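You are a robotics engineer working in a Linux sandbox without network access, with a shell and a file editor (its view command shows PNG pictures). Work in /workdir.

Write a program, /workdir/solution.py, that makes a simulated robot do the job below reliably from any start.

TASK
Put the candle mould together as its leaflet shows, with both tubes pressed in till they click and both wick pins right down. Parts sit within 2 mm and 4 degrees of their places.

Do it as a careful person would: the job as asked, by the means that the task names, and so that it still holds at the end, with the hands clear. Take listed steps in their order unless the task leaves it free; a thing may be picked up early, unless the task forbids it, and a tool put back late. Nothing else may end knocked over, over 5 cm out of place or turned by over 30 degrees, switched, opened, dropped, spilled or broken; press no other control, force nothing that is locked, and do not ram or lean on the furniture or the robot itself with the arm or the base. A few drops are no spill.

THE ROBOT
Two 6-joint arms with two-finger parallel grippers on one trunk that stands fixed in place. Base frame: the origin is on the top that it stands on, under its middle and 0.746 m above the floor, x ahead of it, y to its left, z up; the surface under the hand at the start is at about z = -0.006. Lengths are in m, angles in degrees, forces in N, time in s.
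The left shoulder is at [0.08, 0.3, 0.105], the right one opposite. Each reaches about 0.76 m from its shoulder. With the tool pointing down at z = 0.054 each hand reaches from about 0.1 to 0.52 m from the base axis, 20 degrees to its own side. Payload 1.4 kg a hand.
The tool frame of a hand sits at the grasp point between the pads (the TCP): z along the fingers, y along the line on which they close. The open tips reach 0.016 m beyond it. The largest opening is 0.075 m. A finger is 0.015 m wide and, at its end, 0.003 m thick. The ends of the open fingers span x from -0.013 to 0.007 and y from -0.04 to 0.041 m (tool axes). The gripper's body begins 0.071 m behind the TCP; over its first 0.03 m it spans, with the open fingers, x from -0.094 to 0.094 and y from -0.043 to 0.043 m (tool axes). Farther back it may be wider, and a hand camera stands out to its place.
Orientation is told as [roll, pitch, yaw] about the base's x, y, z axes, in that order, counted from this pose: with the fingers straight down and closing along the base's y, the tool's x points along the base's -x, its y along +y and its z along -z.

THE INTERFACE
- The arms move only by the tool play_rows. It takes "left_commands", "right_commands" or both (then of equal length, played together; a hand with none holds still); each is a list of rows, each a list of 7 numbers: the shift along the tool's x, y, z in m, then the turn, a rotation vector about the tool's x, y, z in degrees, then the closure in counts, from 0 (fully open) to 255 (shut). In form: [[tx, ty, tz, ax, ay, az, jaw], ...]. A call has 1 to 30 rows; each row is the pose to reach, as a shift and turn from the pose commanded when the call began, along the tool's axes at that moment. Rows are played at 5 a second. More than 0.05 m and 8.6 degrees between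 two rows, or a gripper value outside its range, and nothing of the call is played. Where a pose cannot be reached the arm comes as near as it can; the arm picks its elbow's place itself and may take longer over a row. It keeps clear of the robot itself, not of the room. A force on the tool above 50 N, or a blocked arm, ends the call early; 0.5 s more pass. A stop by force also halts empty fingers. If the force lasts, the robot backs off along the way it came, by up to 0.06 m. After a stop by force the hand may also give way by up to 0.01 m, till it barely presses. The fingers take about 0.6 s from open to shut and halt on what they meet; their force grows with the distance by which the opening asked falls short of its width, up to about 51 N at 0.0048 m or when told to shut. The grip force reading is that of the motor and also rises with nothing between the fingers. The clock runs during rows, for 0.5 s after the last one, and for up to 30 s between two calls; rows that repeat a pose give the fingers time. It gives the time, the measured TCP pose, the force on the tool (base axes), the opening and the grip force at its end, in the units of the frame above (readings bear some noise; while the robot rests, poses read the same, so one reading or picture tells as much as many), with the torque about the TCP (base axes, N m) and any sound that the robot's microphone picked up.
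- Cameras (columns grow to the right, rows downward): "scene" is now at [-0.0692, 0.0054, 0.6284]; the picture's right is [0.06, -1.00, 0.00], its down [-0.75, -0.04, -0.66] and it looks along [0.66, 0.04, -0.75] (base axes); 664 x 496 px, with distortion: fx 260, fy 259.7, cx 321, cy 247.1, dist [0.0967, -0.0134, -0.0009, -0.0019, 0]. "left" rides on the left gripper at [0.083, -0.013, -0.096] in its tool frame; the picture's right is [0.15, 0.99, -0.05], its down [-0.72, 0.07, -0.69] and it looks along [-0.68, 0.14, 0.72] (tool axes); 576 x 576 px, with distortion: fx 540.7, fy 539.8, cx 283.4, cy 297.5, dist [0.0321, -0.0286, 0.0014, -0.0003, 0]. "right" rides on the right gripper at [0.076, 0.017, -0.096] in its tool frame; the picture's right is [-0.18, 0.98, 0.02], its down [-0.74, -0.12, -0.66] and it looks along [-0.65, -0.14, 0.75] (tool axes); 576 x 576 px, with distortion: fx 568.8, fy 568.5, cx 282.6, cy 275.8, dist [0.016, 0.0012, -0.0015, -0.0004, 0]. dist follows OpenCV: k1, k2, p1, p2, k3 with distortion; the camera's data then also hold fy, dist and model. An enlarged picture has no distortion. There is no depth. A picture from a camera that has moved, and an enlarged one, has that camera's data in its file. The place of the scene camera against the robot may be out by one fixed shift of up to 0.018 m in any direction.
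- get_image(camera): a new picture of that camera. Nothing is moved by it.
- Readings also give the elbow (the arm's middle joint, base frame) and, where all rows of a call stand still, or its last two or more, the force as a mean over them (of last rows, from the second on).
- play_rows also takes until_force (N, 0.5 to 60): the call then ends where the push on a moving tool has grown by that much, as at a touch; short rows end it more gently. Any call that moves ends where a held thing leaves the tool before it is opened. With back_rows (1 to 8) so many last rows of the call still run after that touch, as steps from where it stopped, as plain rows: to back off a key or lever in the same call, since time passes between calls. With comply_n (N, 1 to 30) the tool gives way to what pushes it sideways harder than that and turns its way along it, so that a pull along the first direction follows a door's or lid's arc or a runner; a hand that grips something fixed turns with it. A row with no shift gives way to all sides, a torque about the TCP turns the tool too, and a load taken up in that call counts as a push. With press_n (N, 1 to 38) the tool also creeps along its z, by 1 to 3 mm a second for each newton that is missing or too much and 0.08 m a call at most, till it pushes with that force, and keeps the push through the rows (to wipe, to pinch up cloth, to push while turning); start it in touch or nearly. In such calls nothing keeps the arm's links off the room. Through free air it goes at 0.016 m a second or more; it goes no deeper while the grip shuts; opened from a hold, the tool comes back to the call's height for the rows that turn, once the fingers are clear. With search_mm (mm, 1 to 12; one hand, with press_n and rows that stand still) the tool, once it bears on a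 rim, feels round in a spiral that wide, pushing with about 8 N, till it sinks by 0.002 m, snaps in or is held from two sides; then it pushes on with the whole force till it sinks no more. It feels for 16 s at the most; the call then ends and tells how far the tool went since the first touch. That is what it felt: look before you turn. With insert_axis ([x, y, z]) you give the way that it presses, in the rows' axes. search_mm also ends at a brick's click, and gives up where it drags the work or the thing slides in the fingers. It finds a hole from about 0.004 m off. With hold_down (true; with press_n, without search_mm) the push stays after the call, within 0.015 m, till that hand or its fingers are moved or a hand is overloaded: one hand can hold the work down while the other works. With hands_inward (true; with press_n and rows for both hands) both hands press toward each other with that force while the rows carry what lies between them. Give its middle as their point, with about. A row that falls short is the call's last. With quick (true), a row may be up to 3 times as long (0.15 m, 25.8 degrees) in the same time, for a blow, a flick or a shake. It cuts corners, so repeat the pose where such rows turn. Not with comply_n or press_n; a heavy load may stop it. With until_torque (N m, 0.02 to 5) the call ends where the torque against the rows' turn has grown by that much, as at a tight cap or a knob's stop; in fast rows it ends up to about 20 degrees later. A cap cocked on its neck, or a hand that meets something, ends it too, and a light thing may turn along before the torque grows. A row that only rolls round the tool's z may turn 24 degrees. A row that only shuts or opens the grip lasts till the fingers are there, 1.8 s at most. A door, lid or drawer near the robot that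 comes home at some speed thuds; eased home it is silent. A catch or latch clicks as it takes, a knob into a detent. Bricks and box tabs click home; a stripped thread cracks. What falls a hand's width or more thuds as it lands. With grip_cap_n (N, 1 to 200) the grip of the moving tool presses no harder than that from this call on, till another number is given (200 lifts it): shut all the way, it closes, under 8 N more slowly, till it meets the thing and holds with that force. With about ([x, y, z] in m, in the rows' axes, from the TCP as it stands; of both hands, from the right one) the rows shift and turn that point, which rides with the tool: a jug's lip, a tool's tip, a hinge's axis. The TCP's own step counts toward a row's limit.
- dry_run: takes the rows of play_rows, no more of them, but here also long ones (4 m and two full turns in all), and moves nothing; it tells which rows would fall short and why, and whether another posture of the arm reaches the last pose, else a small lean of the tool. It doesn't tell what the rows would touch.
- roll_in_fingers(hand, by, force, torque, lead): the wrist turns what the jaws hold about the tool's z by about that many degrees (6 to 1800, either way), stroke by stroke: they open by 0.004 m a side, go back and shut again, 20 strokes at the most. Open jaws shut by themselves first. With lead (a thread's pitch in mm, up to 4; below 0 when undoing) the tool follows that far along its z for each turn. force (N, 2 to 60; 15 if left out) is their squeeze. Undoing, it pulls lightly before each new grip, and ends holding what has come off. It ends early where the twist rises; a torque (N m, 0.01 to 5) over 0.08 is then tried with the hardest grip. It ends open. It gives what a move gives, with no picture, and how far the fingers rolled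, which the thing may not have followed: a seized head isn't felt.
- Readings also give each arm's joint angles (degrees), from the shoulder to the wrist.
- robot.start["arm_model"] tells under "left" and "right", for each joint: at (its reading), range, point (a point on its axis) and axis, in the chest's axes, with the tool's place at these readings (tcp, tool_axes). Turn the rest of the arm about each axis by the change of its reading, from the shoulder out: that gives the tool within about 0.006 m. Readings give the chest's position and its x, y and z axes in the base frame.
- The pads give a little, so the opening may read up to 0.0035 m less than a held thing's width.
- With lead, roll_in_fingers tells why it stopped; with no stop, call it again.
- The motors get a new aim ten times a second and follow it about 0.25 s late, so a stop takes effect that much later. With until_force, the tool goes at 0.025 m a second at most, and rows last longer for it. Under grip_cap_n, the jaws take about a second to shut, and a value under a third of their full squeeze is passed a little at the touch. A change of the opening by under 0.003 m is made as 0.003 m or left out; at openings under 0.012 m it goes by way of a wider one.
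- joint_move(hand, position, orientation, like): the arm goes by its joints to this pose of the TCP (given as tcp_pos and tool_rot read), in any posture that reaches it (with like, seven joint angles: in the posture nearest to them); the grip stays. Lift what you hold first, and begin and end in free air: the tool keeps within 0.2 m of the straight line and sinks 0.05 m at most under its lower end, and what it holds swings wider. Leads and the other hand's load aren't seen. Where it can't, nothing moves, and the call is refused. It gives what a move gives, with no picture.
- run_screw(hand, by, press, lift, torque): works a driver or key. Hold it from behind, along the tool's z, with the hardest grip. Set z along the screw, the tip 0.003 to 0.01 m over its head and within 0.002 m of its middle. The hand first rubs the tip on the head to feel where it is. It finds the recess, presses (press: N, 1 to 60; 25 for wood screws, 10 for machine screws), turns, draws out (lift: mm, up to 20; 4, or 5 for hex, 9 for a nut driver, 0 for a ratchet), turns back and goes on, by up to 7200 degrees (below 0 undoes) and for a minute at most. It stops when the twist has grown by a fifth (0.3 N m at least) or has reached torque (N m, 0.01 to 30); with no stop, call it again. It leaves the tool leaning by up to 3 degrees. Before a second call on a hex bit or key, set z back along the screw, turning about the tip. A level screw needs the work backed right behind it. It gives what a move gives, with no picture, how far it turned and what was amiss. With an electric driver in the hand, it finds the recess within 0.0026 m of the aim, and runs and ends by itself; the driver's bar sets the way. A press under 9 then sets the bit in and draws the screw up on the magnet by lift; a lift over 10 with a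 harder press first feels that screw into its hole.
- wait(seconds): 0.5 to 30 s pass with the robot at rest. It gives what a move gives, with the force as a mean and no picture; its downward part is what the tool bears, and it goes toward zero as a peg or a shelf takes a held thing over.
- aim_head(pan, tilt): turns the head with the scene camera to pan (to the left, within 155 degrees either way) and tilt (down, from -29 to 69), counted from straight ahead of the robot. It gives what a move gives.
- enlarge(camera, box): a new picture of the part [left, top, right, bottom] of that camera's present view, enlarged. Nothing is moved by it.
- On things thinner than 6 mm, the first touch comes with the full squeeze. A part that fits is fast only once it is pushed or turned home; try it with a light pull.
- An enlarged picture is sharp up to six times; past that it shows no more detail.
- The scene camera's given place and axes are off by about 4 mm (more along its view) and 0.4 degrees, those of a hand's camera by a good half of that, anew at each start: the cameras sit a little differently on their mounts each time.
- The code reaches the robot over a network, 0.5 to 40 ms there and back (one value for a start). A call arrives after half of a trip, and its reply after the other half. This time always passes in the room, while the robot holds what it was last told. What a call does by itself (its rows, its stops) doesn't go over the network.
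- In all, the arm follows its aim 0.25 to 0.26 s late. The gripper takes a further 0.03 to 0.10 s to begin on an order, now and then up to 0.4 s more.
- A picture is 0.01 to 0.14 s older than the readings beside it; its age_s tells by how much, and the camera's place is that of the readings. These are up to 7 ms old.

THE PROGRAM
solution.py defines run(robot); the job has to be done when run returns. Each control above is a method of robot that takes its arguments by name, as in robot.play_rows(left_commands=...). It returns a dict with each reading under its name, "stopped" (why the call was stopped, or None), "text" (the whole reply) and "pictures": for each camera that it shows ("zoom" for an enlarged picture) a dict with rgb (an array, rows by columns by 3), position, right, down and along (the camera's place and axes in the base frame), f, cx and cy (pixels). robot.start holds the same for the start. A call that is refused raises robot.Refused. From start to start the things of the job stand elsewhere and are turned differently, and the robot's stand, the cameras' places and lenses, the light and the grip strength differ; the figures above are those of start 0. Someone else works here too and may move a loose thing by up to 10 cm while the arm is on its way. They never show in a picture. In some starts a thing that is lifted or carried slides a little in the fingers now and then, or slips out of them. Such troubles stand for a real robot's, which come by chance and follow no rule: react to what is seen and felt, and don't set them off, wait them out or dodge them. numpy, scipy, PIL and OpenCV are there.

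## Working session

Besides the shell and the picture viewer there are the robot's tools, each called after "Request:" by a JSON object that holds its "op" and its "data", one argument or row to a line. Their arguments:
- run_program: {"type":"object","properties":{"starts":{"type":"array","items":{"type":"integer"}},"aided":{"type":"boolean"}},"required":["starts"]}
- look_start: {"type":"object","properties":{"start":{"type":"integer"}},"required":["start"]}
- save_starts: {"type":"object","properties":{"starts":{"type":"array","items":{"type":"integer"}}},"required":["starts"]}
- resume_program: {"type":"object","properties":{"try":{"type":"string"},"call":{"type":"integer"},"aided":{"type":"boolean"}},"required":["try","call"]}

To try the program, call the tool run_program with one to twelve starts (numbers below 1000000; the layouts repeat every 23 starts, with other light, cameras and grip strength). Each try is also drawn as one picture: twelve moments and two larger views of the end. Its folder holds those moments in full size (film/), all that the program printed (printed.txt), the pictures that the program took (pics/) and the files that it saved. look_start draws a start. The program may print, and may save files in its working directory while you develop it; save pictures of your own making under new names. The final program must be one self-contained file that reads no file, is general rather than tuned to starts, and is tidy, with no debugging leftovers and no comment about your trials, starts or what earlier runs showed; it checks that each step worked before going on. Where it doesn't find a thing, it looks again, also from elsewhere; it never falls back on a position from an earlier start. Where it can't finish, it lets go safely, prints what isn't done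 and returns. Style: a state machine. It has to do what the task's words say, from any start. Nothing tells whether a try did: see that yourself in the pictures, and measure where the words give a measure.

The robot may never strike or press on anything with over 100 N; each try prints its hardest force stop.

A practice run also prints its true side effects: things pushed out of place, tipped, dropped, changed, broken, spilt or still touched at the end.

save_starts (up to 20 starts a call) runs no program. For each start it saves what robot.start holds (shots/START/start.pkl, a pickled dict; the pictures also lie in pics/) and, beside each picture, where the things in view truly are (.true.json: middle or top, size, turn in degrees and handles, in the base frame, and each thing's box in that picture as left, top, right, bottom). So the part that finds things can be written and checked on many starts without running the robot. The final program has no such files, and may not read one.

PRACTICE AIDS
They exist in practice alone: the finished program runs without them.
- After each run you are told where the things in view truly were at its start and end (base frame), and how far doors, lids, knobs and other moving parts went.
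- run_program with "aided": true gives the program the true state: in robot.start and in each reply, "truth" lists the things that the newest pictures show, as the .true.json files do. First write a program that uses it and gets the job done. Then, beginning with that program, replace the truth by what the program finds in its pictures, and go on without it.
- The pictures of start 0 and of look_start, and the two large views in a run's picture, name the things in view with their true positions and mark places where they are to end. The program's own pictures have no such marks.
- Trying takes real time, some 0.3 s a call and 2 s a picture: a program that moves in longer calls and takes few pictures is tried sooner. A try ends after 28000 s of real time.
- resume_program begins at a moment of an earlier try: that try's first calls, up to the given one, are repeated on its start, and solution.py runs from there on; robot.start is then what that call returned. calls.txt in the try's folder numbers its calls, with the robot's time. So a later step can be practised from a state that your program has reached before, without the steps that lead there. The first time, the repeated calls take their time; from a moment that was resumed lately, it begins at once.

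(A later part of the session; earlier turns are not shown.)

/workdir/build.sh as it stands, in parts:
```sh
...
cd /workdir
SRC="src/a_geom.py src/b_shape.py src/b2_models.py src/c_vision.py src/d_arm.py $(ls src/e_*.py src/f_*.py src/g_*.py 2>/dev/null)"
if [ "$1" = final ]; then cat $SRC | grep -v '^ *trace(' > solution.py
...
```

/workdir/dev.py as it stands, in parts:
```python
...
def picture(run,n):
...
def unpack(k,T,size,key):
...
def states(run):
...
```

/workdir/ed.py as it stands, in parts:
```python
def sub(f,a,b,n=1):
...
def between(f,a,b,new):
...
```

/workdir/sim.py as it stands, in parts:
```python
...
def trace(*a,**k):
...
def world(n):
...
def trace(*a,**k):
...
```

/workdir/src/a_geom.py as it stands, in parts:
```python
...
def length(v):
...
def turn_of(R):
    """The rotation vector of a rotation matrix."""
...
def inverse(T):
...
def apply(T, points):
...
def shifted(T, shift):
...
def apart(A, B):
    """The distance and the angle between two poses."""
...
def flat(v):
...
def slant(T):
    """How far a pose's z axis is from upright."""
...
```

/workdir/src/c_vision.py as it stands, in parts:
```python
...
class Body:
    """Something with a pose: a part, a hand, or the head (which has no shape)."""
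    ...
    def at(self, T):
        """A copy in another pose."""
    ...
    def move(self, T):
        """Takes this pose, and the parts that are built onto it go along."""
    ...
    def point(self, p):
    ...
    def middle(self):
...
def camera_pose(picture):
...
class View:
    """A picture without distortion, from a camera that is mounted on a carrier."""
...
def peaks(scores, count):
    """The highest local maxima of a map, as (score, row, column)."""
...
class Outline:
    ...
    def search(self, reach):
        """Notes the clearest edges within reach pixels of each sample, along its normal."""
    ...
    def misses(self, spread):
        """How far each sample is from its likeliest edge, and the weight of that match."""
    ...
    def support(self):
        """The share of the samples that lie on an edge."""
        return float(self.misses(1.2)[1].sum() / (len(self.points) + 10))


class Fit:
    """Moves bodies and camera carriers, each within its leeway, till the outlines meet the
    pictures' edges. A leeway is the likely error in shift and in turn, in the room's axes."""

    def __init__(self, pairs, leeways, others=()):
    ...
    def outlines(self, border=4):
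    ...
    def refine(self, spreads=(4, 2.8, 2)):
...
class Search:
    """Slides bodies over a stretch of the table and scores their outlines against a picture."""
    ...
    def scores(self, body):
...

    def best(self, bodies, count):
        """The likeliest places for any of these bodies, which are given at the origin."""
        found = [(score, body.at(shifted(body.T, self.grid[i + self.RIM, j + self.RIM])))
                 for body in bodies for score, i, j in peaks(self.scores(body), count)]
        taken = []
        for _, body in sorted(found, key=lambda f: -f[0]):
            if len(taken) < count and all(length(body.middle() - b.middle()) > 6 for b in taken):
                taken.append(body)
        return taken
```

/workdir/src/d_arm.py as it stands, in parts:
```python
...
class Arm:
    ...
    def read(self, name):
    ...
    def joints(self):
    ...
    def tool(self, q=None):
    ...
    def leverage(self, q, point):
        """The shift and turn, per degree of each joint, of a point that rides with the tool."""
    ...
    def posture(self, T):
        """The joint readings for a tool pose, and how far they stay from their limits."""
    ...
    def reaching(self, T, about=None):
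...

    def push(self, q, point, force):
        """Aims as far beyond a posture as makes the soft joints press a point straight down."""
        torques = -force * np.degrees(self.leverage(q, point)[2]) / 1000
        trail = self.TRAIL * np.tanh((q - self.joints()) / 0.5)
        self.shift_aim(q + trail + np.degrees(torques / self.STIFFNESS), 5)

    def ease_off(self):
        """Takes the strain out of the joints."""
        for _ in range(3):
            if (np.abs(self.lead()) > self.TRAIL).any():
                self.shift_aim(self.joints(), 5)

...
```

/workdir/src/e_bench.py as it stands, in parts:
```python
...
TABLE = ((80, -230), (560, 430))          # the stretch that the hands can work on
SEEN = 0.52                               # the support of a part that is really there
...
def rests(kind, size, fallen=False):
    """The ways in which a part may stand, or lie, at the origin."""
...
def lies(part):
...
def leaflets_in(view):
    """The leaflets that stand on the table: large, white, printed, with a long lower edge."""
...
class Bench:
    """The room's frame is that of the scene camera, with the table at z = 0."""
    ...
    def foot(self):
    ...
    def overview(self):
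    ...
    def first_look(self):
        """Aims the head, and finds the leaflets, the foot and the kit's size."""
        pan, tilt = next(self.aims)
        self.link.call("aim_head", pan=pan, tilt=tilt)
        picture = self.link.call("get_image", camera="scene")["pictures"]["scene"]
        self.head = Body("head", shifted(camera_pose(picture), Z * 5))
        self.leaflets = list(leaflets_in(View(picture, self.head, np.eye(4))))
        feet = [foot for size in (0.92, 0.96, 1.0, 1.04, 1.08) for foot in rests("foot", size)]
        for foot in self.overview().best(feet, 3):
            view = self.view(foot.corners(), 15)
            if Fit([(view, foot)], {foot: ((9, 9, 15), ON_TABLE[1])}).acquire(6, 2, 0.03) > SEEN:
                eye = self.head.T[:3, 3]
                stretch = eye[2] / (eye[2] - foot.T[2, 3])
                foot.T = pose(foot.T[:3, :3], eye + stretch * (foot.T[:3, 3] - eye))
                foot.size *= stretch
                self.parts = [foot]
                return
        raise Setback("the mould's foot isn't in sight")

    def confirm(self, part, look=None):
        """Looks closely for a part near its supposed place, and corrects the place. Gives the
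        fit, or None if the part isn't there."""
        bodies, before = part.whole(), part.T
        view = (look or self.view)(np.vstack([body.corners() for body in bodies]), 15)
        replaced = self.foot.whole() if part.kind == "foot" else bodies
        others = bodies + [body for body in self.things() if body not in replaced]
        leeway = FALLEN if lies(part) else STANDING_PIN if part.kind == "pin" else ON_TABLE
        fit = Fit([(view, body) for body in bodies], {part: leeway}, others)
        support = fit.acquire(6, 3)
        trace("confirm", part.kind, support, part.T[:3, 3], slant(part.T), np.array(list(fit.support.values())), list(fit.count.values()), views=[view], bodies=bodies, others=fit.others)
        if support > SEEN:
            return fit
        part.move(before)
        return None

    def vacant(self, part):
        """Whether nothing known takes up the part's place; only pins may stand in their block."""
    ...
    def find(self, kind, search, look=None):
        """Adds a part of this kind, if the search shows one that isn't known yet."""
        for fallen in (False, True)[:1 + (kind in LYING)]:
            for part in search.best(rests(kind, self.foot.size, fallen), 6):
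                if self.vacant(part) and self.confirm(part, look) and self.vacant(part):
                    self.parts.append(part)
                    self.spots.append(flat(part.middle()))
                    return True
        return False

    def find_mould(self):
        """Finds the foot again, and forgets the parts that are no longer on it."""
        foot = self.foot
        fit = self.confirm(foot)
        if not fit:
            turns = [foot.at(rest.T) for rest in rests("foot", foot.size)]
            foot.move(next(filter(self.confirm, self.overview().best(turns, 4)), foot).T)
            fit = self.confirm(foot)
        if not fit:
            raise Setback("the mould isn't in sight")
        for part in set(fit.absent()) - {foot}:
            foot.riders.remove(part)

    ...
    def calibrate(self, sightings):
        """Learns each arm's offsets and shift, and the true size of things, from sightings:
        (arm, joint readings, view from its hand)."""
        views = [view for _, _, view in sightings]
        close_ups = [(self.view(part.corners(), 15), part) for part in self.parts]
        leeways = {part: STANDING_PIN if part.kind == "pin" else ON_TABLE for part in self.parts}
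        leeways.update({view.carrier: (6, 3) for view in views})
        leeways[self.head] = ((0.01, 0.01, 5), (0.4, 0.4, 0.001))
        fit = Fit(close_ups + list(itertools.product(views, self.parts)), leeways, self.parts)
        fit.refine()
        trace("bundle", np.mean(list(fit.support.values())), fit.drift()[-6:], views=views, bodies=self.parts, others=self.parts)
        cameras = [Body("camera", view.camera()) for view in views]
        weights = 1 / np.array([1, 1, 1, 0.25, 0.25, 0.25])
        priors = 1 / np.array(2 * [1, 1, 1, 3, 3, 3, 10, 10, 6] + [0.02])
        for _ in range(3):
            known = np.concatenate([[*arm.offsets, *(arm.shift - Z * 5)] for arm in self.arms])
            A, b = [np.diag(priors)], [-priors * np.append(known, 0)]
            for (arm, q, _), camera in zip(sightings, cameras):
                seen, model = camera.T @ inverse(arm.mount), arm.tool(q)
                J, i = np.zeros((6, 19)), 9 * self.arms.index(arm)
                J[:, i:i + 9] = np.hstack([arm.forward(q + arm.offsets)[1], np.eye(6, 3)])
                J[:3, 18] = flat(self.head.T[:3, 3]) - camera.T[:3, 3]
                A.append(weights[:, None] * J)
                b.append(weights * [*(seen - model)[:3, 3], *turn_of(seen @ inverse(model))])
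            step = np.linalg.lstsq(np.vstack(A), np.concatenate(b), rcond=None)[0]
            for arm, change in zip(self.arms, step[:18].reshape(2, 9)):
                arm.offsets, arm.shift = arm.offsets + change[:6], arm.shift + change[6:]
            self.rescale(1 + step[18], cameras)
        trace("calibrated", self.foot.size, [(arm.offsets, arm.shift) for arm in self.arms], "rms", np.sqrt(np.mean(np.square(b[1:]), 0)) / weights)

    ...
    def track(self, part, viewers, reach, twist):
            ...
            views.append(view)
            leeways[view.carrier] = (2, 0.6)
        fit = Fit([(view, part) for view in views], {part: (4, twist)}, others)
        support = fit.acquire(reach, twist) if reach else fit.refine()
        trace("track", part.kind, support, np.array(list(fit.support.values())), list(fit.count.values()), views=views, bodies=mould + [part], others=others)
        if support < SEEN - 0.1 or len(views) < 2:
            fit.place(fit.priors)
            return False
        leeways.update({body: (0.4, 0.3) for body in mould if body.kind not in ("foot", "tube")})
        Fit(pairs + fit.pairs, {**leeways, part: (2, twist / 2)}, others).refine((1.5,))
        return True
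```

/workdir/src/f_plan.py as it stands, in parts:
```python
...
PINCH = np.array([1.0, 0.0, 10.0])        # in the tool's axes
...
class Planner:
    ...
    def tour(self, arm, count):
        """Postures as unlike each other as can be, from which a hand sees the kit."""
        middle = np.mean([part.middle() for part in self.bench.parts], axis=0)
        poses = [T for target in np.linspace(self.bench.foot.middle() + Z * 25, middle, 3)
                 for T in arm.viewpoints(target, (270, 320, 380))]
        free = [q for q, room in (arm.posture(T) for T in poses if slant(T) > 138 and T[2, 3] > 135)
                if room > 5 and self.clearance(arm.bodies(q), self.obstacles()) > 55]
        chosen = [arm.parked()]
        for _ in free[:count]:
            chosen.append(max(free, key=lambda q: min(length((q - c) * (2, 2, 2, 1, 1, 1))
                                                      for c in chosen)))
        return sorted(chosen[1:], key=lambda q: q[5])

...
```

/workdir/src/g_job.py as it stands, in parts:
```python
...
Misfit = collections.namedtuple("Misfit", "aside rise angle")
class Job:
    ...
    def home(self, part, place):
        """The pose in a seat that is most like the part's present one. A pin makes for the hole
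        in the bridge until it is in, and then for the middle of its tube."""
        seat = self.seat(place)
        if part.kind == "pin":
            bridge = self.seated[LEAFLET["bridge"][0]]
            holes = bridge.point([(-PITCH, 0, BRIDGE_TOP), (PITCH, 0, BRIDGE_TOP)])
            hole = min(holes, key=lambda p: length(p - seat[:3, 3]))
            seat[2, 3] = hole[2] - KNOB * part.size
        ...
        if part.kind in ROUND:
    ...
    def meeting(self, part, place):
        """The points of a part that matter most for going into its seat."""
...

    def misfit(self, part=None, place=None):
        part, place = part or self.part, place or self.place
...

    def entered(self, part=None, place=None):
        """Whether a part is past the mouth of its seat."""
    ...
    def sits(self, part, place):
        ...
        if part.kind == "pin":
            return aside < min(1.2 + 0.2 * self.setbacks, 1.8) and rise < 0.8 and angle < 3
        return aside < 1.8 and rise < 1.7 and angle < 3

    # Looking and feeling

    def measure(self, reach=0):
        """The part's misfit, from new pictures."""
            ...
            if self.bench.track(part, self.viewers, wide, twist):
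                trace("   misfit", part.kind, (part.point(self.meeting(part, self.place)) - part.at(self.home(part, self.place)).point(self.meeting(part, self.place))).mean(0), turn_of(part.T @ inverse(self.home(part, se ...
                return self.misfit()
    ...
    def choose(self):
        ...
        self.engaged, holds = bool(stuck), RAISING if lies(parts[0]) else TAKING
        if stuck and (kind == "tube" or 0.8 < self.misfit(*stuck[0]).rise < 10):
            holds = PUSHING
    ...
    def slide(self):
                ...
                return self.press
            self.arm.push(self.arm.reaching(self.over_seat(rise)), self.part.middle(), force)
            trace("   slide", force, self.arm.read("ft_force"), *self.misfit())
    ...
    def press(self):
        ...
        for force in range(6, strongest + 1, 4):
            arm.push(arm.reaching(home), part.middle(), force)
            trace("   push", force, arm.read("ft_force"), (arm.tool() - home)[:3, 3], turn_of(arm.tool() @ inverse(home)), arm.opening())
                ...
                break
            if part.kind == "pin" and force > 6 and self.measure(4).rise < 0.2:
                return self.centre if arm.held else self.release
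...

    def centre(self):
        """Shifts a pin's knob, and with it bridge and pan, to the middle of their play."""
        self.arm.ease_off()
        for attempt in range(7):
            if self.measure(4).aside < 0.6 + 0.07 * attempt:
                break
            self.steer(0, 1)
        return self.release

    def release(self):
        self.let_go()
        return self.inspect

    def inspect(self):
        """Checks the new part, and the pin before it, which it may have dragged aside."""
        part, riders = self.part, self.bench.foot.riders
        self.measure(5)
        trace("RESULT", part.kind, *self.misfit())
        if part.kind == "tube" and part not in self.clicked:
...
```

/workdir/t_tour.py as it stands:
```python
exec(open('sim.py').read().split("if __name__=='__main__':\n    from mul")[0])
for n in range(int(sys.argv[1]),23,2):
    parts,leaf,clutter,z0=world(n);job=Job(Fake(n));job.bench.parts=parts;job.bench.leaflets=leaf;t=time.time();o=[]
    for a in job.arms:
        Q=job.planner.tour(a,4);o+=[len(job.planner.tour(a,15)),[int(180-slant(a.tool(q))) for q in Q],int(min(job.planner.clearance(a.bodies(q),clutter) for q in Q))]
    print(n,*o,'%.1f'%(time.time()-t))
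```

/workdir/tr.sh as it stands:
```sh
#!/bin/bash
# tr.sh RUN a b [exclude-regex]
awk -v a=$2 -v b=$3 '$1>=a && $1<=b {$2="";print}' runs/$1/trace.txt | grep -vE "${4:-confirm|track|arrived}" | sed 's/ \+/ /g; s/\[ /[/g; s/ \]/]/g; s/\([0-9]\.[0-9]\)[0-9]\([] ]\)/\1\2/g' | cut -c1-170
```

```bash
cd /workdir && python3 summ.py 018 | sed 's/\(\[#[0-9]* no pin can be taken\] *\)\+/[no pin]/' | cut -c1-330; grep -h calibrated runs/018*/trace.txt | sed 's/.*rms//'; grep -h glance runs/018*/trace.txt | awk '$6>50{print $4,$5,$6}' | sort -k2,2n | head -5; grep -h 'confirm foot' runs/018*/trace.txt | tail -3; grep confirm runs/018_start17/trace.txt | tail -4;  ./tr.sh 018_start2 330 592 'confirm|track|arrived|nudge|slide|register|expect|glance|sight|off|travel' | grep -A40 'press' | cut -c1-100 | head -90
```

```text
018_start2 ['592', '1258'] 
   tube l c1.73 t0 <snap> => 0.26/0.13/0.14 n5 
   tube l c1.91 t0 => 0.24/1.16/0.07 n4 [#152 the tube hasn't clicked] 
   tube! l c1.16 t0 <snap> => 0.11/0.13/0.28 n1 
   pan l c4.14 t0 => 0.52/-0.07/0.32 n4 
   bridge l c4.46 t8 => 0.35/0.51/0.54 n5 
   pin l c5.70 t26 => 0.39/-0.65/0.12 n9 
   pin l c5.96 t32 => 1.40/-0.68/0.34 n15 [#459 a pin doesn't sit right] 
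   pin! l c3.81 t26 => 1.44/-0.55/0.80 n9 [#522 a pin doesn't sit right] 
   pin! l c4.30 t26 => 1.41/-0.50/0.85 n9 
   FINAL [tube 0.26 0.13 0.11] [tube 0.11 0.13 0.26] [pan 0.77 -0.08 0.43] [bridge 0.54 0.26 0.68] [pin 0.51 -0.25 0.53] [pin 1.41 -0.50 0.86]
018_start4 ['460', '909']  | tube l c2.16 t8 0.07/0.49/0.15 n4  | tube l c2.93 t16 0.15/0.15/0.13 n6  | pan l c3.78 t8 0.78/0.19/0.19 n8  | bridge l c4.51 t16 0.28/0.78/0.62 n5  | pin l c5.44 t32 0.24/-0.79/0.28 n10  | pin l c5.67 t38 0.77/-0.72/0.17 n18  | FINAL [tube 0.08 0.49 0.19] [tube 0.15 0.15 0.12] [pan 0.56 0.44 0.10] [
018_start8 ['456', '856']  | tube l c2.27 t0 0.22/-0.07/0.01 n6  | tube l c2.33 t8 0.29/-0.15/0.05 n7  | pan l c3.94 t8 0.29/-0.26/0.22 n4  | bridge l c5.12 t8 0.24/0.33/0.18 n5  | pin r c5.57 t32 0.73/-0.79/0.14 n10  | pin r c5.87 t38 0.77/-0.45/0.29 n12  | FINAL [tube 0.24 -0.07 0.11] [tube 0.30 -0.15 0.11] [pan 0.25 0.02 0.15
018_start13 ['453', '862'] 
   tube l c1.82 t0 <snap> => 0.29/-0.01/0.06 n5 
   tube l c2.14 t0 <snap> => 0.40/-0.23/0.19 n6 
   pan l c3.58 t0 => 0.43/-0.23/0.28 n7 
   bridge l c4.48 t0 [#235 the left hand doesn't see the bridge] 
   bridge l c4.48 t0 => 0.13/0.32/0.27 n5 
   pin l c5.40 t32 => 0.23/-0.75/0.41 n9 
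   pin l c5.59 t32 => 0.34/-0.89/0.40 n10 
   FINAL [tube 0.32 -0.01 0.13] [tube 0.41 -0.23 0.22] [pan 0.46 -0.07 0.05] [bridge 0.26 0.33 0.05] [pin 0.23 -0.27 0.55] [pin 0.34 -0.89 0.40]
018_start17 ['334', '535'] 
   tube l c1.72 t0 [#58 the left hand doesn't see the tube] 
   tube l c1.72 t0 <snap> => 0.10/0.19/0.08 n4 
   tube l c2.27 t0 <snap> => 0.12/0.18/0.13 n5 
   pan l c3.86 t0 => 0.27/0.07/0.14 n4 
   bridge l c6.13 t0 => 0.64/0.50/0.25 n7 [no pin]
   FINAL [tube 0.11 0.19 0.10] [tube 0.13 0.18 0.08] [pan 0.57 0.08 0.18] [bridge 0.64 0.50 0.25]
018_start21 ['427', '822']  | tube l c1.72 t0 0.15/-0.07/0.16 n5  | tube l c1.98 t0 0.25/-0.32/0.13 n4  | pan l c3.75 t8 0.40/-0.35/0.36 n4  | bridge l c4.36 t0 0.89/0.26/0.46 n5  | pin l c5.20 t26 0.27/-0.56/0.23 n10  | pin l c5.04 t26 1.15/-0.58/0.34 n15  | FINAL [tube 0.14 -0.07 0.07] [tube 0.23 -0.32 0.04] [pan 0.46 -0.15 0.
 [0.43 0.6  0.88 0.17 0.16 0.17]
 [0.35 0.27 0.96 0.23 0.18 0.18]
 [0.6  0.64 0.39 0.15 0.12 0.13]
 [1.53 0.57 3.35 0.61 0.14 0.33]
 [0.73 0.85 1.91 0.29 0.27 0.2 ]
 [0.63 0.57 1.01 0.17 0.14 0.18]
pin 0.53 216
pin 0.54 215
pin 0.56 214
pin 0.64 184
pin 0.64 199
 276  477 confirm foot 0.83 [257.46  33.53   0.26] 0.19 [0.82 0.73 0.71 0.79 0.91] [258 60 58 426 313] <087>
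 358  678 confirm foot 0.82 [257.36  33.43   0.37] 0.17 [0.82 0.72 0.7  0.83 0.9  0.58] [258 61 60 422 287 77] <106>
 455  855 confirm foot 0.81 [257.35  33.41   0.38] 0.20 [0.83 0.72 0.68 0.84 0.89 0.73 0.64] [258 61 62 416 261 77 76] <128>
 327  531 confirm foot 0.85 [292.97  90.75   0.27] 0.10 [0.8  0.74 0.78 0.86 0.92] [254 53 66 417 324] <140>
 328  531 confirm block 0.77 [402.19  25.98  -0.05] 0.01 [0.77] [205] <141>
 329  532 confirm pin 0.70 [462.52 164.48  15.02] 91.98 [0.7] [216] <142>
 330  533 confirm pin 0.63 [450.36 -83.73  13.32] 76.72 [0.63] [213] <143>
343 == press
344 push 6 [-0.9 0.2 4.9] [0.4 1.1 -0.7] [-0.0 0.1 0.1] 14.00
345 push 10 [-1.4 0.9 10.1] [-0.5 0.8 -1.0] [0.1 0.2 -0.] 14.00
348 misfit pin [0.1 0.2 -0.4] [0.1 0.2 0.] F [-1.4 0.9 10.1]
348 == centre
352 misfit pin [0.0 0.2 -0.4] [-0.0 0.2 -0.] F [-1. 0.1 -0.3]
352 == release
355 == inspect
358 misfit pin [-0.0 0.3 -0.6] [-0.0 0.1 -0.] F [-0.6 -0.1 -0.7]
358 RESULT pin 0.3 -0.6 0.12
358 == survey
364 == choose
364 chosen pin left 5.9 32.0 [-34.0 0 14.5] [-4.3 -1.1 123.6]
364 == approach
366 == grasp
374 gripped 14.0 15.0 54.3
374 == lift
377 == carry
379 post [68.8 -33.6 112.1 64.6 95.0 -74.0]
381 == align
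384 misfit pin [-0.7 -3.4 122.0] [-1.8 0.5 0.] F [-0.4 0.7 0.3]
391 misfit pin [0.5 0.1 106.9] [-0.0 -0.1 0.] F [0.3 0.1 -1.1]
391 == enter
395 misfit pin [0.0 0.0 98.2] [-0.2 -0.2 -0.] F [-0.2 -1. 1.5]
401 misfit pin [-0.4 0.8 73.9] [0.4 0.2 0.] F [0.7 -0.7 2.4]
408 misfit pin [-0.3 1.0 45.9] [0.7 0.0 0.] F [0.7 -0.6 1.7]
415 misfit pin [-0.1 1.3 15.9] [0.3 0.4 0.] F [0.3 -0.7 2.4]
417 == press
418 push 6 [0.1 -0.2 6.1] [-0.1 1.2 -0.9] [0.2 0.2 -0.] 14.00
419 push 10 [0. -0.1 8.3] [0.1 2.0 -1.4] [0.3 0.2 0.1] 14.00
422 misfit pin [0.0 1.1 -0.5] [0.3 0.2 0.] F [0. -0.1 8.3]
422 == centre
427 misfit pin [0.0 1.0 -0.5] [0.0 0.2 -0.] F [-0.2 0.1 -0.4]
431 misfit pin [-0.0 1. -0.5] [-0.1 -0.0 0.] F [1.3 -0.3 0.5]
435 misfit pin [-0. 0.9 -0.5] [-0.2 0.1 0.] F [-0.6 -0.3 -3.6]
439 misfit pin [-0.2 1.1 -0.5] [-0.1 0.0 0.] F [-0.7 -0.4 1.9]
443 misfit pin [0.0 1.0 -0.5] [-0.1 0.2 0.] F [0.3 0.3 -1.8]
447 misfit pin [-0.2 1.0 -0.5] [-0.2 0.1 -0.] F [0.1 1. 1.7]
451 misfit pin [-0.2 1.0 -0.5] [-0.2 0.2 -0.] F [-1.2 -0.4 -1.2]
452 == release
456 == inspect
459 misfit pin [-0.5 1.2 -0.6] [-0.3 0.1 -0.] F [-0.8 0.7 -0.9]
459 RESULT pin 1.4 -0.6 0.34
459 SETBACK a pin doesn't sit right
459 == recover
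462 == survey
469 == choose
469 chosen pin! left 3.8 26.0 [-34.0 0 14.5] [-3.0 -1.7 124.0]
469 == approach
472 == grasp
478 gripped 13.6 15.0 54.3
478 post [32.9 -26.1 126.5 47.8 44.2 -57.3]
480 == press
481 push 6 [1. 0.3 6.8] [-1.2 1.2 -1.2] [0.1 0.9 0.1] 13.60
482 push 10 [-1.5 0.5 9.] [-1.5 1.5 -1.7] [0.3 0.6 0.1] 13.60
485 misfit pin [-0.7 0.5 -0.6] [0.1 0.8 0.] F [-1.5 0.5 9.]
485 == centre
490 misfit pin [-0.8 0.3 -0.5] [-0.3 1.0 0.] F [0.3 -0.4 0.1]
494 misfit pin [-1.1 0.4 -0.6] [-0.5 0.9 0.] F [0.3 0.3 2.]
498 misfit pin [-1.4 0.4 -0.5] [-0.5 0.7 0.] F [-0.2 -0.2 1.6]
502 misfit pin [-1.5 0.4 -0.5] [-0.7 0.6 0.] F [-0.5 2. 1.8]
506 misfit pin [-1.7 0.6 -0.4] [-0.8 0.4 0.] F [0.1 -0.7 1.4]
510 misfit pin [-1.7 -0.1 -0.4] [-0.4 0.3 0.] F [-0.2 1.3 0.3]
514 misfit pin [-2.0 0.0 -0.4] [-0.7 0.1 -0.] F [0. 0.9 1.7]
515 == release
519 == inspect
522 misfit pin [-1.4 -0.1 -0.5] [-0.6 0.4 0.] F [0. 0.5 -0.9]
522 RESULT pin 1.4 -0.5 0.80
522 SETBACK a pin doesn't sit right
522 == recover
526 == survey
533 == choose
533 chosen pin! left 4.3 26.0 [-34.0 0 14.5] [0.9 -3.3 124.0]
533 == approach
535 == grasp
545 gripped 14.0 15.0 53.8
545 post [74.0 -43.3 137.8 32.9 95.0 -2.0]
546 == press
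547 push 6 [0.3 -0.6 4.5] [-1.7 -0.0 -0.8] [-0.3 1.1 0.1] 14.00
548 push 10 [0.5 -0.7 7.7] [-2.2 0.0 -1.3] [-0.2 0.9 0.0] 14.00
551 misfit pin [-2.0 -0.8 -0.4] [-0.2 0.9 0.] F [0.5 -0.7 7.7]
551 == centre
556 misfit pin [-1.9 -1.0 -0.4] [-0.3 0.8 0.] F [0.1 -1. 0.7]
560 misfit pin [-2.5 -0.9 0.0] [-0.3 0.7 0.] F [0.3 -0.6 0.3]
564 misfit pin [-2.4 -0.8 -0.0] [-0.5 0.6 -0.] F [0.2 -0.6 0.3]
568 misfit pin [-2.3 -0.7 -0.0] [-0.6 0.6 0.] F [0. -0.2 2.2]
572 misfit pin [-2.3 -0.8 0.0] [-0.6 0.5 0.] F [-0.8 0.4 0.8]
576 misfit pin [-2.2 -0.7 0.0] [-0.7 0.5 0.] F [-0.9 1. 0.6]
580 misfit pin [-2.1 -0.6 0.0] [-0.6 0.5 0.] F [-1.5 0.4 0.7]
581 == release
```

```bash
cd /workdir && ./tr.sh 018_start2 485 580 'confirm|track|arrived|slide|register|glance|sight|off|travel|==' | cut -c1-130 | head -50; ./tr.sh 018_start17 0 60 'glance|arrived|travel' | grep -E 'pin|tour' | cut -c1-130; grep -hE 'tour|calibrated|bundle' runs/018_start21/trace.txt | sed 's/  */ /g' | cut -c1-260
```

```text
485 misfit pin [-0.7 0.5 -0.6] [0.1 0.8 0.] F [-1.5 0.5 9.]
487 expect 0.1 0.4 0.93
490 misfit pin [-0.8 0.3 -0.5] [-0.3 1.0 0.] F [0.3 -0.4 0.1]
490 nudge [0.8 -0.3 0.5 0.3 -1.0 0.] [0.1 0. 0. 0. 0. -1.5] [0.0 0.0 -0.0 0.0 0.0 -0.0]
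491 expect 1.5 0.0 0.94
494 misfit pin [-1.1 0.4 -0.6] [-0.5 0.9 0.] F [0.3 0.3 2.]
494 nudge [1.1 -0.4 0.6 0.5 -0.9 0.] [0.1 0. 0. 0. 0. -1.7] [0.1 0.0 -0.0 -0.1 0.2 -0.8]
495 expect 1.5 0.0 0.84
498 misfit pin [-1.4 0.4 -0.5] [-0.5 0.7 0.] F [-0.2 -0.2 1.6]
498 nudge [1.4 -0.4 0.5 0.5 -0.7 0.] [0. 0. 0. 0. 0. -1.5] [0.1 -0.0 0.1 -0.3 0.2 -0.8]
499 expect 1.5 0.0 0.84
502 misfit pin [-1.5 0.4 -0.5] [-0.7 0.6 0.] F [-0.5 2. 1.8]
502 nudge [1.5 -0.4 0.5 0.7 -0.6 0.] [0. 0. 0. 0. 0. -1.6] [0.0 -0.0 0.0 -0.3 0.3 -1.0]
503 expect 1.6 0.0 0.86
506 misfit pin [-1.7 0.6 -0.4] [-0.8 0.4 0.] F [0.1 -0.7 1.4]
506 nudge [1.7 -0.6 0.4 0.8 -0.4 0.] [0.5 0.3 -0.5 0. 1.3 1.0] [0.0 0.0 0.0 -0.2 0.3 -0.9]
507 expect 1.8 0.0 0.47
510 misfit pin [-1.7 -0.1 -0.4] [-0.4 0.3 0.] F [-0.2 1.3 0.3]
510 nudge [1.7 0.1 0.4 0.4 -0.3 0.] [-0.1 0. 0. 0. 0. -1.3] [0.2 0.5 -0.4 -0.2 0.7 0.3]
511 expect 0.9 0.0 0.61
514 misfit pin [-2.0 0.0 -0.4] [-0.7 0.1 -0.] F [0. 0.9 1.7]
514 nudge [2.0 -0.0 0.4 0.7 -0.1 0.] [0. 0.2 -0.3 0. 0.6 0.6] [0.0 0.2 -0.1 -0.3 0.7 -0.5]
519 expect 1.7 0.0 0.82
522 misfit pin [-1.4 -0.1 -0.5] [-0.6 0.4 0.] F [0. 0.5 -0.9]
522 RESULT pin 1.4 -0.5 0.80
522 SETBACK a pin doesn't sit right
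533 chosen pin! left 4.3 26.0 [-34.0 0 14.5] [0.9 -3.3 124.0]
540 nudge [-1.7 -0.1 -1.3 0.2 -0.4 -0.0] [0.2 0. 0.2 0. 0. 0.2] [0.1 0.1 0.5 -0.5 0.2 0.0]
542 nudge [-1.0 -0.9 0.5 -0.0 -0.7 0.0] [0.7 0. 0. 0. 0.9 0.4] [0.3 0.0 0.4 -0.2 0.0 0.4]
545 gripped 14.0 15.0 53.8
545 post [74.0 -43.3 137.8 32.9 95.0 -2.0]
547 push 6 [0.3 -0.6 4.5] [-1.7 -0.0 -0.8] [-0.3 1.1 0.1] 14.00
548 push 10 [0.5 -0.7 7.7] [-2.2 0.0 -1.3] [-0.2 0.9 0.0] 14.00
548 expect 2.6 0.0 1.01
551 misfit pin [-2.0 -0.8 -0.4] [-0.2 0.9 0.] F [0.5 -0.7 7.7]
553 expect 0.7 0.1 0.91
556 misfit pin [-1.9 -1.0 -0.4] [-0.3 0.8 0.] F [0.1 -1. 0.7]
556 nudge [1.9 1.0 0.4 0.3 -0.8 -0.] [0. 0. 0. 0. 0.6 0.] [0.0 0.0 -0.0 0.0 0.0 0.0]
557 expect 1.6 0.0 0.89
560 misfit pin [-2.5 -0.9 0.0] [-0.3 0.7 0.] F [0.3 -0.6 0.3]
560 nudge [2.5 0.9 -0.0 0.3 -0.7 -0.] [0. 0. 0. 0. 0.9 0.5] [0.1 0.0 0.0 -0.0 0.9 0.1]
561 expect 3.4 0.1 0.83
564 misfit pin [-2.4 -0.8 -0.0] [-0.5 0.6 -0.] F [0.2 -0.6 0.3]
564 nudge [2.4 0.8 0.0 0.5 -0.6 -0.] [0. 0. 0. 0. 0.9 0.5] [-0.1 -0.0 0.0 -0.1 0.9 0.1]
565 expect 2.3 0.0 0.91
568 misfit pin [-2.3 -0.7 -0.0] [-0.6 0.6 0.] F [0. -0.2 2.2]
568 nudge [2.3 0.7 0.0 0.6 -0.6 -0.] [0. 0.2 0. 0. 0.8 0.6] [-0.0 -0.0 0.0 -0.1 1.0 0.3]
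569 expect 1.8 0.0 0.90
572 misfit pin [-2.3 -0.8 0.0] [-0.6 0.5 0.] F [-0.8 0.4 0.8]
572 nudge [2.3 0.8 -0.0 0.6 -0.5 -0.] [0. 0. 0. 0. 0.8 0.5] [0.1 0.6 -0.0 -0.0 1.0 0.7]
14 confirm pin 0.3 [104.0 92. 5.2] 3.2 [0.3] [186] <007>
15 confirm pin 0.6 [481.3 168.5 2.1] 88.4 [0.6] [214] <008>
16 confirm pin 0.3 [102.9 92.0 5.2] 3.2 [0.3] [185] <009>
17 confirm pin 0.5 [466.8 -89.4 1.6] 85.2 [0.5] [216] <010>
20 tour [0.8 0.8 0. 0.7 0.8 0.8 0.6 0.5] 1397 [-4.8 1.0 14.5 0.0 -2.0 -1.3] <011>
22 tour [0.8 0. 0. 0.7 0.7 0.8 0.6 0.0] 974 [-12.2 -5.2 8.5 -1.1 -1.0 -1.7] <012>
24 tour [0.8 0.7 0. 0.7 0.5 0.6 0.6 0.5] 1057 [-9.6 -0.0 8.6 0.1 -2.8 -1.4] <013>
26 tour [0.8 0.5 0. 0.7 0.7 0.7 0.7 0.2] 1294 [-12.1 -6.1 12.0 0.0 -2.0 -1.2] <014>
30 tour [0.8 0.7 0.6 0.6 0.6 0.8 0.5 0.] 1646 [-11.9 -0.6 11.9 3.8 -0.7 -1.8] <015>
32 tour [0.8 0.7 0.7 0. 0.7 0.8 0.4 0.] 1463 [-22.6 2.8 9.6 3.8 1.3 -0.1] <016>
35 tour [0.8 0.7 0.6 0.7 0.7 0.6 0.7 0.6] 1640 [-17.1 2.0 15.4 3.8 -0.7 -1.1] <017>
37 tour [0.8 0.6 0. 0.7 0.8 0.8 0.4 0.4] 1236 [-17.9 10.7 11.4 3.4 1.4 -1.9] <018>
54 confirm pin 0.7 [472.7 164.9 3.7] 90.0 [0.7] [215] <026>
55 confirm pin 0.5 [459.6 -92.0 2.4] 85.4 [0.5] [216] <027>
 18 40 tour [0.77 0. 0.49 0.79 0.81 0.84 0.67 0.5 ] 1432 [-0.87 -3.67 11.18 0.38 -1.75 0.27] <009>
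 20 44 tour [0.81 0. 0. 0.8 0.84 0.81 0.8 0.54] 1520 [-0.24 -4.37 7.39 0.56 -2.07 -0.07] <010>
 22 48 tour [0.83 0.35 0. 0.8 0.77 0.63 0.73 0.78] 1445 [-3. -9.7 6.8 -0.78 -2.11 -0.21] <011>
 24 55 tour [0.84 0. 0. 0.84 0.79 0. 0.78 0.68] 952 [-2.13 -5.85 7.6 0.72 -1.94 0.41] <012>
 28 69 tour [0.85 0.67 0.59 0.79 0.86 0.89 0.79 0.58] 1978 [ 4.51 -12.98 -2.16 -3.65 1.37 2. ] <013>
 30 73 tour [0.62 0. 0.75 0. 0.25 0. 0. 0. ] 598 [ 4.65 -16.68 -17.35 -3.34 -0.66 0.9 ] <014>
 33 80 tour [0.85 0.63 0.66 0.76 0.8 0.9 0.79 0.67] 1918 [ 5.32 -16.34 -8.37 -4.66 0.17 1.76] <015>
 35 84 tour [0.87 0. 0. 0.87 0.88 0.88 0.87 0.62] 1200 [ 9.4 -20.49 -4.07 -5.8 0.19 2.48] <016>
 45 93 bundle 0.60 [ 0. 0. 1.26 -0.14 0.02 0. ] <017>
 45 93 calibrated 1.00 [[[ 0.43 -0.24 -0.03 -1.3 1.48 0.15] [-8.02 -7.26 4.85]] [[-0.34 -0.54 2.73 2.03 1.32 -3. ] [ 8.95 -1.17 6.63]]] rms [1.53 0.57 3.35 0.61 0.14 0.33]
```

```bash
cd /workdir && grep -hE 'tour|calibrated' runs/018_start4/trace.txt | sed 's/  */ /g' | cut -c1-230; python3 dev.py 018_start21 14f && cp v/a.jpg v/b.jpg && python3 dev.py 018_start17 8f 10f && python3 -c "
import cv2,numpy as np
cv2.imwrite('v/a.jpg',np.hstack([cv2.imread('v/b.jpg'),cv2.imread('v/a.jpg')]))"
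```

```text
 18 44 tour [0.73 0.65 0. 0.73 0.74 0.75 0.69 0.58] 1386 [-2.03 13.4 5.08 -0.33 -1.75 0.05] <009>
 20 48 tour [0.82 0.78 0. 0.78 0.65 0.88 0.7 0.63] 1343 [-7.6 8.97 7.81 -0.16 -1.41 -0.26] <010>
 22 54 tour [0.79 0. 0. 0.74 0.76 0.24 0.14 0.69] 844 [-5. 7.66 3.71 -0.04 -1.42 -0.36] <011>
 24 58 tour [0.77 0.66 0.27 0.75 0.74 0. 0.61 0.74] 1426 [-7.3 4.91 0.52 0.46 -0.73 0.01] <012>
 28 74 tour [0.83 0.6 0.61 0.46 0.8 0. 0. 0.6 ] 1439 [-1.21 7.59 3.59 -0.04 0.18 0.2 ] <013>
 30 78 tour [0.79 0.68 0.63 0.65 0.78 0.88 0.38 0.7 ] 1658 [-4.21 7.23 2.59 -0.26 0.01 0.74] <014>
 32 83 tour [0.83 0.64 0.58 0.74 0.77 0.65 0.64 0.84] 1874 [-5.93 8.94 4.66 -0.06 -0.24 0.63] <015>
 34 88 tour [0.79 0.77 0. 0.7 0.79 0.73 0.69 0.75] 1459 [-7.42 10.05 -2.24 -0.87 -0.05 0.43] <016>
 44 97 calibrated 1.06 [[[-1.02 0.05 -0.38 -0.54 -0.07 -1.42] [-15.02 3.68 -0.25]] [[-0.21 0.46 0.38 -0.5 -0.26 -0.77] [-10.3 8.23 3.31]]] rms [0.73 0.85 1.91 0.29 0.27 0.2 ]
```

View /workdir/v/a.jpg

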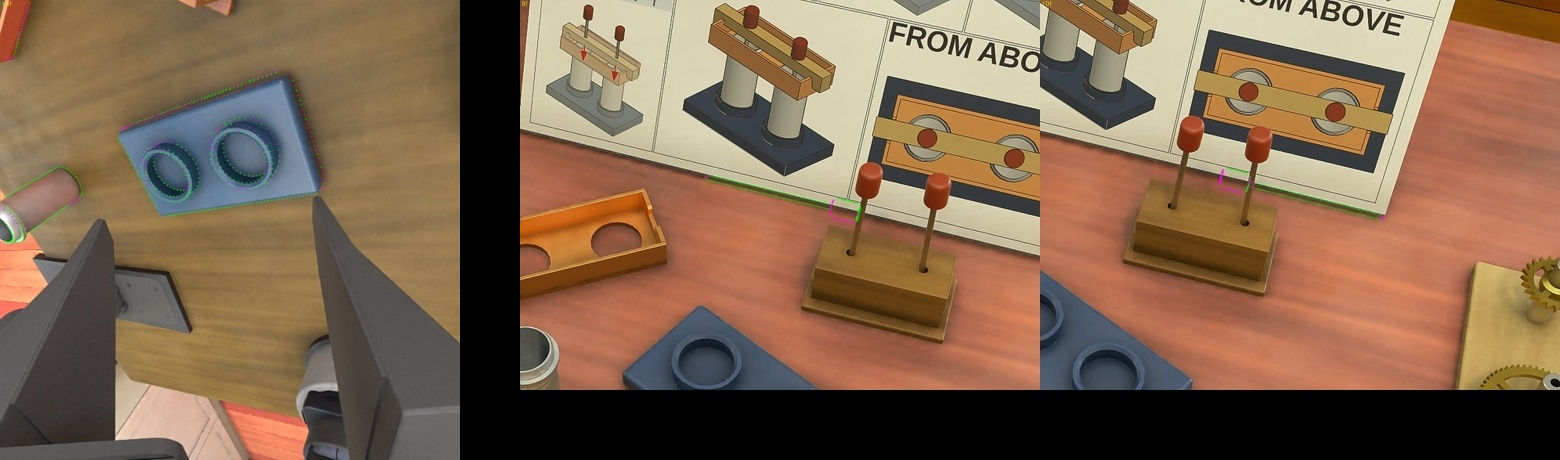

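```bash
cd /workdir && python3 - <<'E'
from ed import *
between('c_vision.py',"    def best(self",None,'''    def best(self, bodies):
        """Places for any of these bodies, which are given at the origin; the likeliest first."""
        found = [(score, body, self.grid[i + self.RIM, j + self.RIM])
                 for body in bodies for score, i, j in peaks(self.scores(body), 40)]
        taken = []
        for _, body, place in sorted(found, key=lambda f: -f[0])[:600]:
            body = body.at(shifted(body.T, place))
            if all(length(body.middle() - middle) > 6 for middle in taken):
                taken.append(body.middle())
                yield body
''')
sub('c_vision.py','''(len(self.points) + 10))
''','''(len(self.points) + 10))

    def least_support(self):
        """The same for the worst third of them, from the body's lower end to its upper."""
        weights = self.misses(1.2)[1][np.argsort(self.points[:, 2])]
        return min(third.sum() / (len(third) + 1) for third in np.array_split(weights, 3))
''')
sub('e_bench.py',"for foot in self.overview().best(feet, 3):","for foot in itertools.islice(self.overview().best(feet), 4):")
sub('e_bench.py','''            foot.move(next(filter(self.confirm, self.overview().best(turns, 4)), foot).T)
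''','''            likely = itertools.islice(self.overview().best(turns), 4)
            foot.move(next(filter(self.confirm, likely), foot).T)
''')
sub('e_bench.py','''            for part in search.best(rests(kind, self.foot.size, fallen), 6):
                if self.vacant(part) and self.confirm(part, look) and self.vacant(part):
''','''            likely = filter(self.vacant, search.best(rests(kind, self.foot.size, fallen)))
            for part in itertools.islice(likely, 5):
                if self.confirm(part, look) and self.vacant(part):
''')
sub('e_bench.py',"        if support > SEEN:\n            return fit\n",'''        if lies(part):
            support = min(support, 1.3 * fit.outlines()[0].search(4).least_support())
            trace("   least", support / 1.3)
        if support > SEEN:
            return fit
''')
sub('e_bench.py','''        for _ in range(3):
            known''','''        for tolerance in (1000, 10, 5, 3, 3, 3):
            known''')
sub('e_bench.py','''                A.append(weights[:, None] * J)
                b.append(weights * [*(seen - model)[:3, 3], *turn_of(seen @ inverse(model))])
''','''                error = weights * [*(seen - model)[:3, 3], *turn_of(seen @ inverse(model))]
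                trust = 1 / np.hypot(1, (length(error) / tolerance) ** 2)
                A.append(trust * weights[:, None] * J)
                b.append(trust * error)
                trace("   residual", length(error)) if tolerance == 3 else 0
''')
sub('f_plan.py','''        free = [q for q, room in (arm.posture(T) for T in poses if slant(T) > 138 and T[2, 3] > 135)
''','''
        def shows_most(T):
            p = apply(inverse(T @ arm.mount), middles)
            return (np.abs(p[:, :2]).max(1) < 0.5 * p[:, 2]).mean() > 0.55

        poses = [T for T in poses if slant(T) > 138 and T[2, 3] > 135 and shows_most(T)]
        free = [q for q, room in map(arm.posture, poses)
''')
sub('f_plan.py','''        middle = np.mean([part.middle() for part in self.bench.parts], axis=0)
        poses = [T for target in np.linspace(self.bench.foot.middle() + Z * 25, middle, 3)''','''        middles = np.array([part.middle() for part in self.bench.parts])
        poses = [T for target in np.linspace(self.bench.foot.middle() + Z * 25, middles.mean(0), 3)''')
between('d_arm.py',"    def push(","        trail =",'''    def push(self, q, point, force):
        """Aims as far beyond a posture as makes the soft joints press on a point with a force."""
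        torques = force @ np.degrees(self.leverage(q, point)[:3]) / 1000
''')
sub('g_job.py',"self.part.middle(), force)","self.part.middle(), -Z * force)")
sub('g_job.py',"arm.reaching(home), part.middle(), force)","arm.reaching(home), part.middle(), -Z * force)")
between('g_job.py',"    def centre(","    def release(",'''    def centre(self):
        """Urges a pin's knob, and with it bridge and pan, to the middle of their play, and presses
        it down again there."""
        arm, force = self.arm, np.zeros(3)
        arm.ease_off()
        start = arm.joints()
        for attempt in range(7):
            if self.measure(4).aside < 0.7 + 0.05 * attempt:
                break
            force -= 0.35 * self.offsets(self.part, self.place)[0].clip(-2, 2)
            arm.push(start, apply(arm.tool(), PINCH), force)
            trace("   urge", force, arm.joints() - start)
        if force.any():
            arm.ease_off()
            arm.push(arm.joints(), self.part.middle(), -Z * 9)
        return self.release

''')
between('g_job.py',"    def misfit(","    def entered(",'''    def offsets(self, part, place):
        points = self.meeting(part, place)
        return flat(part.point(points) - part.at(self.home(part, place)).point(points))

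    def misfit(self, part=None, place=None):
        part, place = part or self.part, place or self.place
        home, aside = self.home(part, place), max(map(length, self.offsets(part, place)))
        return Misfit(aside, part.T[2, 3] - home[2, 3], apart(home, part.T)[1])

''')
sub('g_job.py',"(part.point(self.meeting(part, self.place)) - part.at(self.home(part, self.place)).point(self.meeting(part, self.place))).mean(0),","self.offsets(part, self.place).mean(0)[:2], self.misfit().rise,")
sub('g_job.py',"            return aside < min(1.2 + 0.2 * self.setbacks, 1.8) and rise < 0.8 and angle < 3\n","            return aside < 1.8 and rise < 0.6 and angle < 3\n")
between('g_job.py',"        if part.kind == \"pin\":\n            return aside","\n    # Looking",'''        return aside < 1.8 and rise < (0.6 if part.kind == "pin" else 1.7) and angle < 3
''')
sub('g_job.py',"0.8 < self.misfit(*stuck[0]).rise < 10","0.5 < self.misfit(*stuck[0]).rise < 10")
sub('g_job.py',"self.measure(4).rise < 0.2","self.measure(4).rise < 0")
sub('e_bench.py','''{body: (0.4, 0.3) for body''','''{body: (0.8, 0.5) for body''')
sub('e_bench.py','''others).refine((1.5,))
        return True''','''others).refine((2.5, 2))
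        return True''')
E
cat > t_rank.py <<'E'
exec(open('sim.py').read().split("if __name__=='__main__':\n    from mul")[0])
for run in sorted(glob.glob('runs/01[78]*'))[int(sys.argv[1])::2]:
    run=run[5:];n=int(run.split('start')[1]);parts,_,_,z0=world(n)
    b=Bench(None,[]);p=picture(run,1);b.head=Body('head',shifted(camera_pose(p),Z*5));b.leaflets=list(leaflets_in(View(p,b.head,np.eye(4))))
    S=Search(View(picture(run,2),b.head,np.eye(4)),*TABLE);st=states(run)
    B=[unpack(*st[k][1][0]) for k in range(1,9)];size=B[0].size;b.parts=[x for x in B if x.kind!='pin'];off=B[0].T[:3,3]-parts[0].T[:3,3]
    C=list(itertools.islice(S.best(rests('pin',size)),40))
    print(run,''.join(('T' if b.vacant(c) else 't') if any(length(flat(c.middle()-t.middle()-off))<10 for t in parts if t.kind=='pin') else 'o' if b.vacant(c) else '.' for c in C))
E
export OMP_NUM_THREADS=1 OPENBLAS_NUM_THREADS=1; (python3 t_rank.py 0 & python3 t_rank.py 1; wait);  (python3 t_tour.py 0 & python3 t_tour.py 1; wait) | awk '$2<15 || $7<45 || $13<40'
```

```text
017_start10 TT......o.oT.oo.o.oo.ooooo.oo..ooo.o.oo.
017_start17 .o.T....o.Tooo..ooooo.o..ooooooo..ooooo.
017_start3 TToooooooo..oo.oo.oooo.oooo.o.ooo..ooooo
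017_start5 Toooooooooooooooooo..oooo.oo..o.o.ooo...
017_start7 TT.oo...oo..o.o..ooooo.o.o.....ooo.oooo.
017_start9 Too..o.oo.o.oooTo.o..oooo.Too..o.ooo..oo
018_start17 .......o..TTo...o....oo.o.oooooo...o..oo
018_start21 TT....oT..o..oooo..ooo.o.o..oo.....oo...
018_start8 TTo..oo........o.o.o.o.oo...ooooo.ooo..o
017_start1 TT.oTo.oooooooo...o...o.oo.o...oo...o.oo
017_start11 .TTooTo.o.o.o.oo..oo......ooo.......oo..
017_start2 TTo.o..o.........o..o.o...o.oooo....o.o.
017_start4 .TTTooooooo.oooo....oooo..o.o..o....o...
017_start6 TToooo.o.o...o..o..o.o........o..o....o.
017_start8 .TTo.o.o.......oooo......oo.o.ooooo..oo.
018_start13 TT.o.o..oo.o.....o..ooo........oooo....o
018_start2 TTo.o...........o..oo.o..o.ooo....o.o...
018_start4 .TTToooooo.ooooo....oooo...o.....oo..oo.
3 15 [26, 26, 33, 33] 41 15 [41, 15, 40, 32] 43 10.6
```

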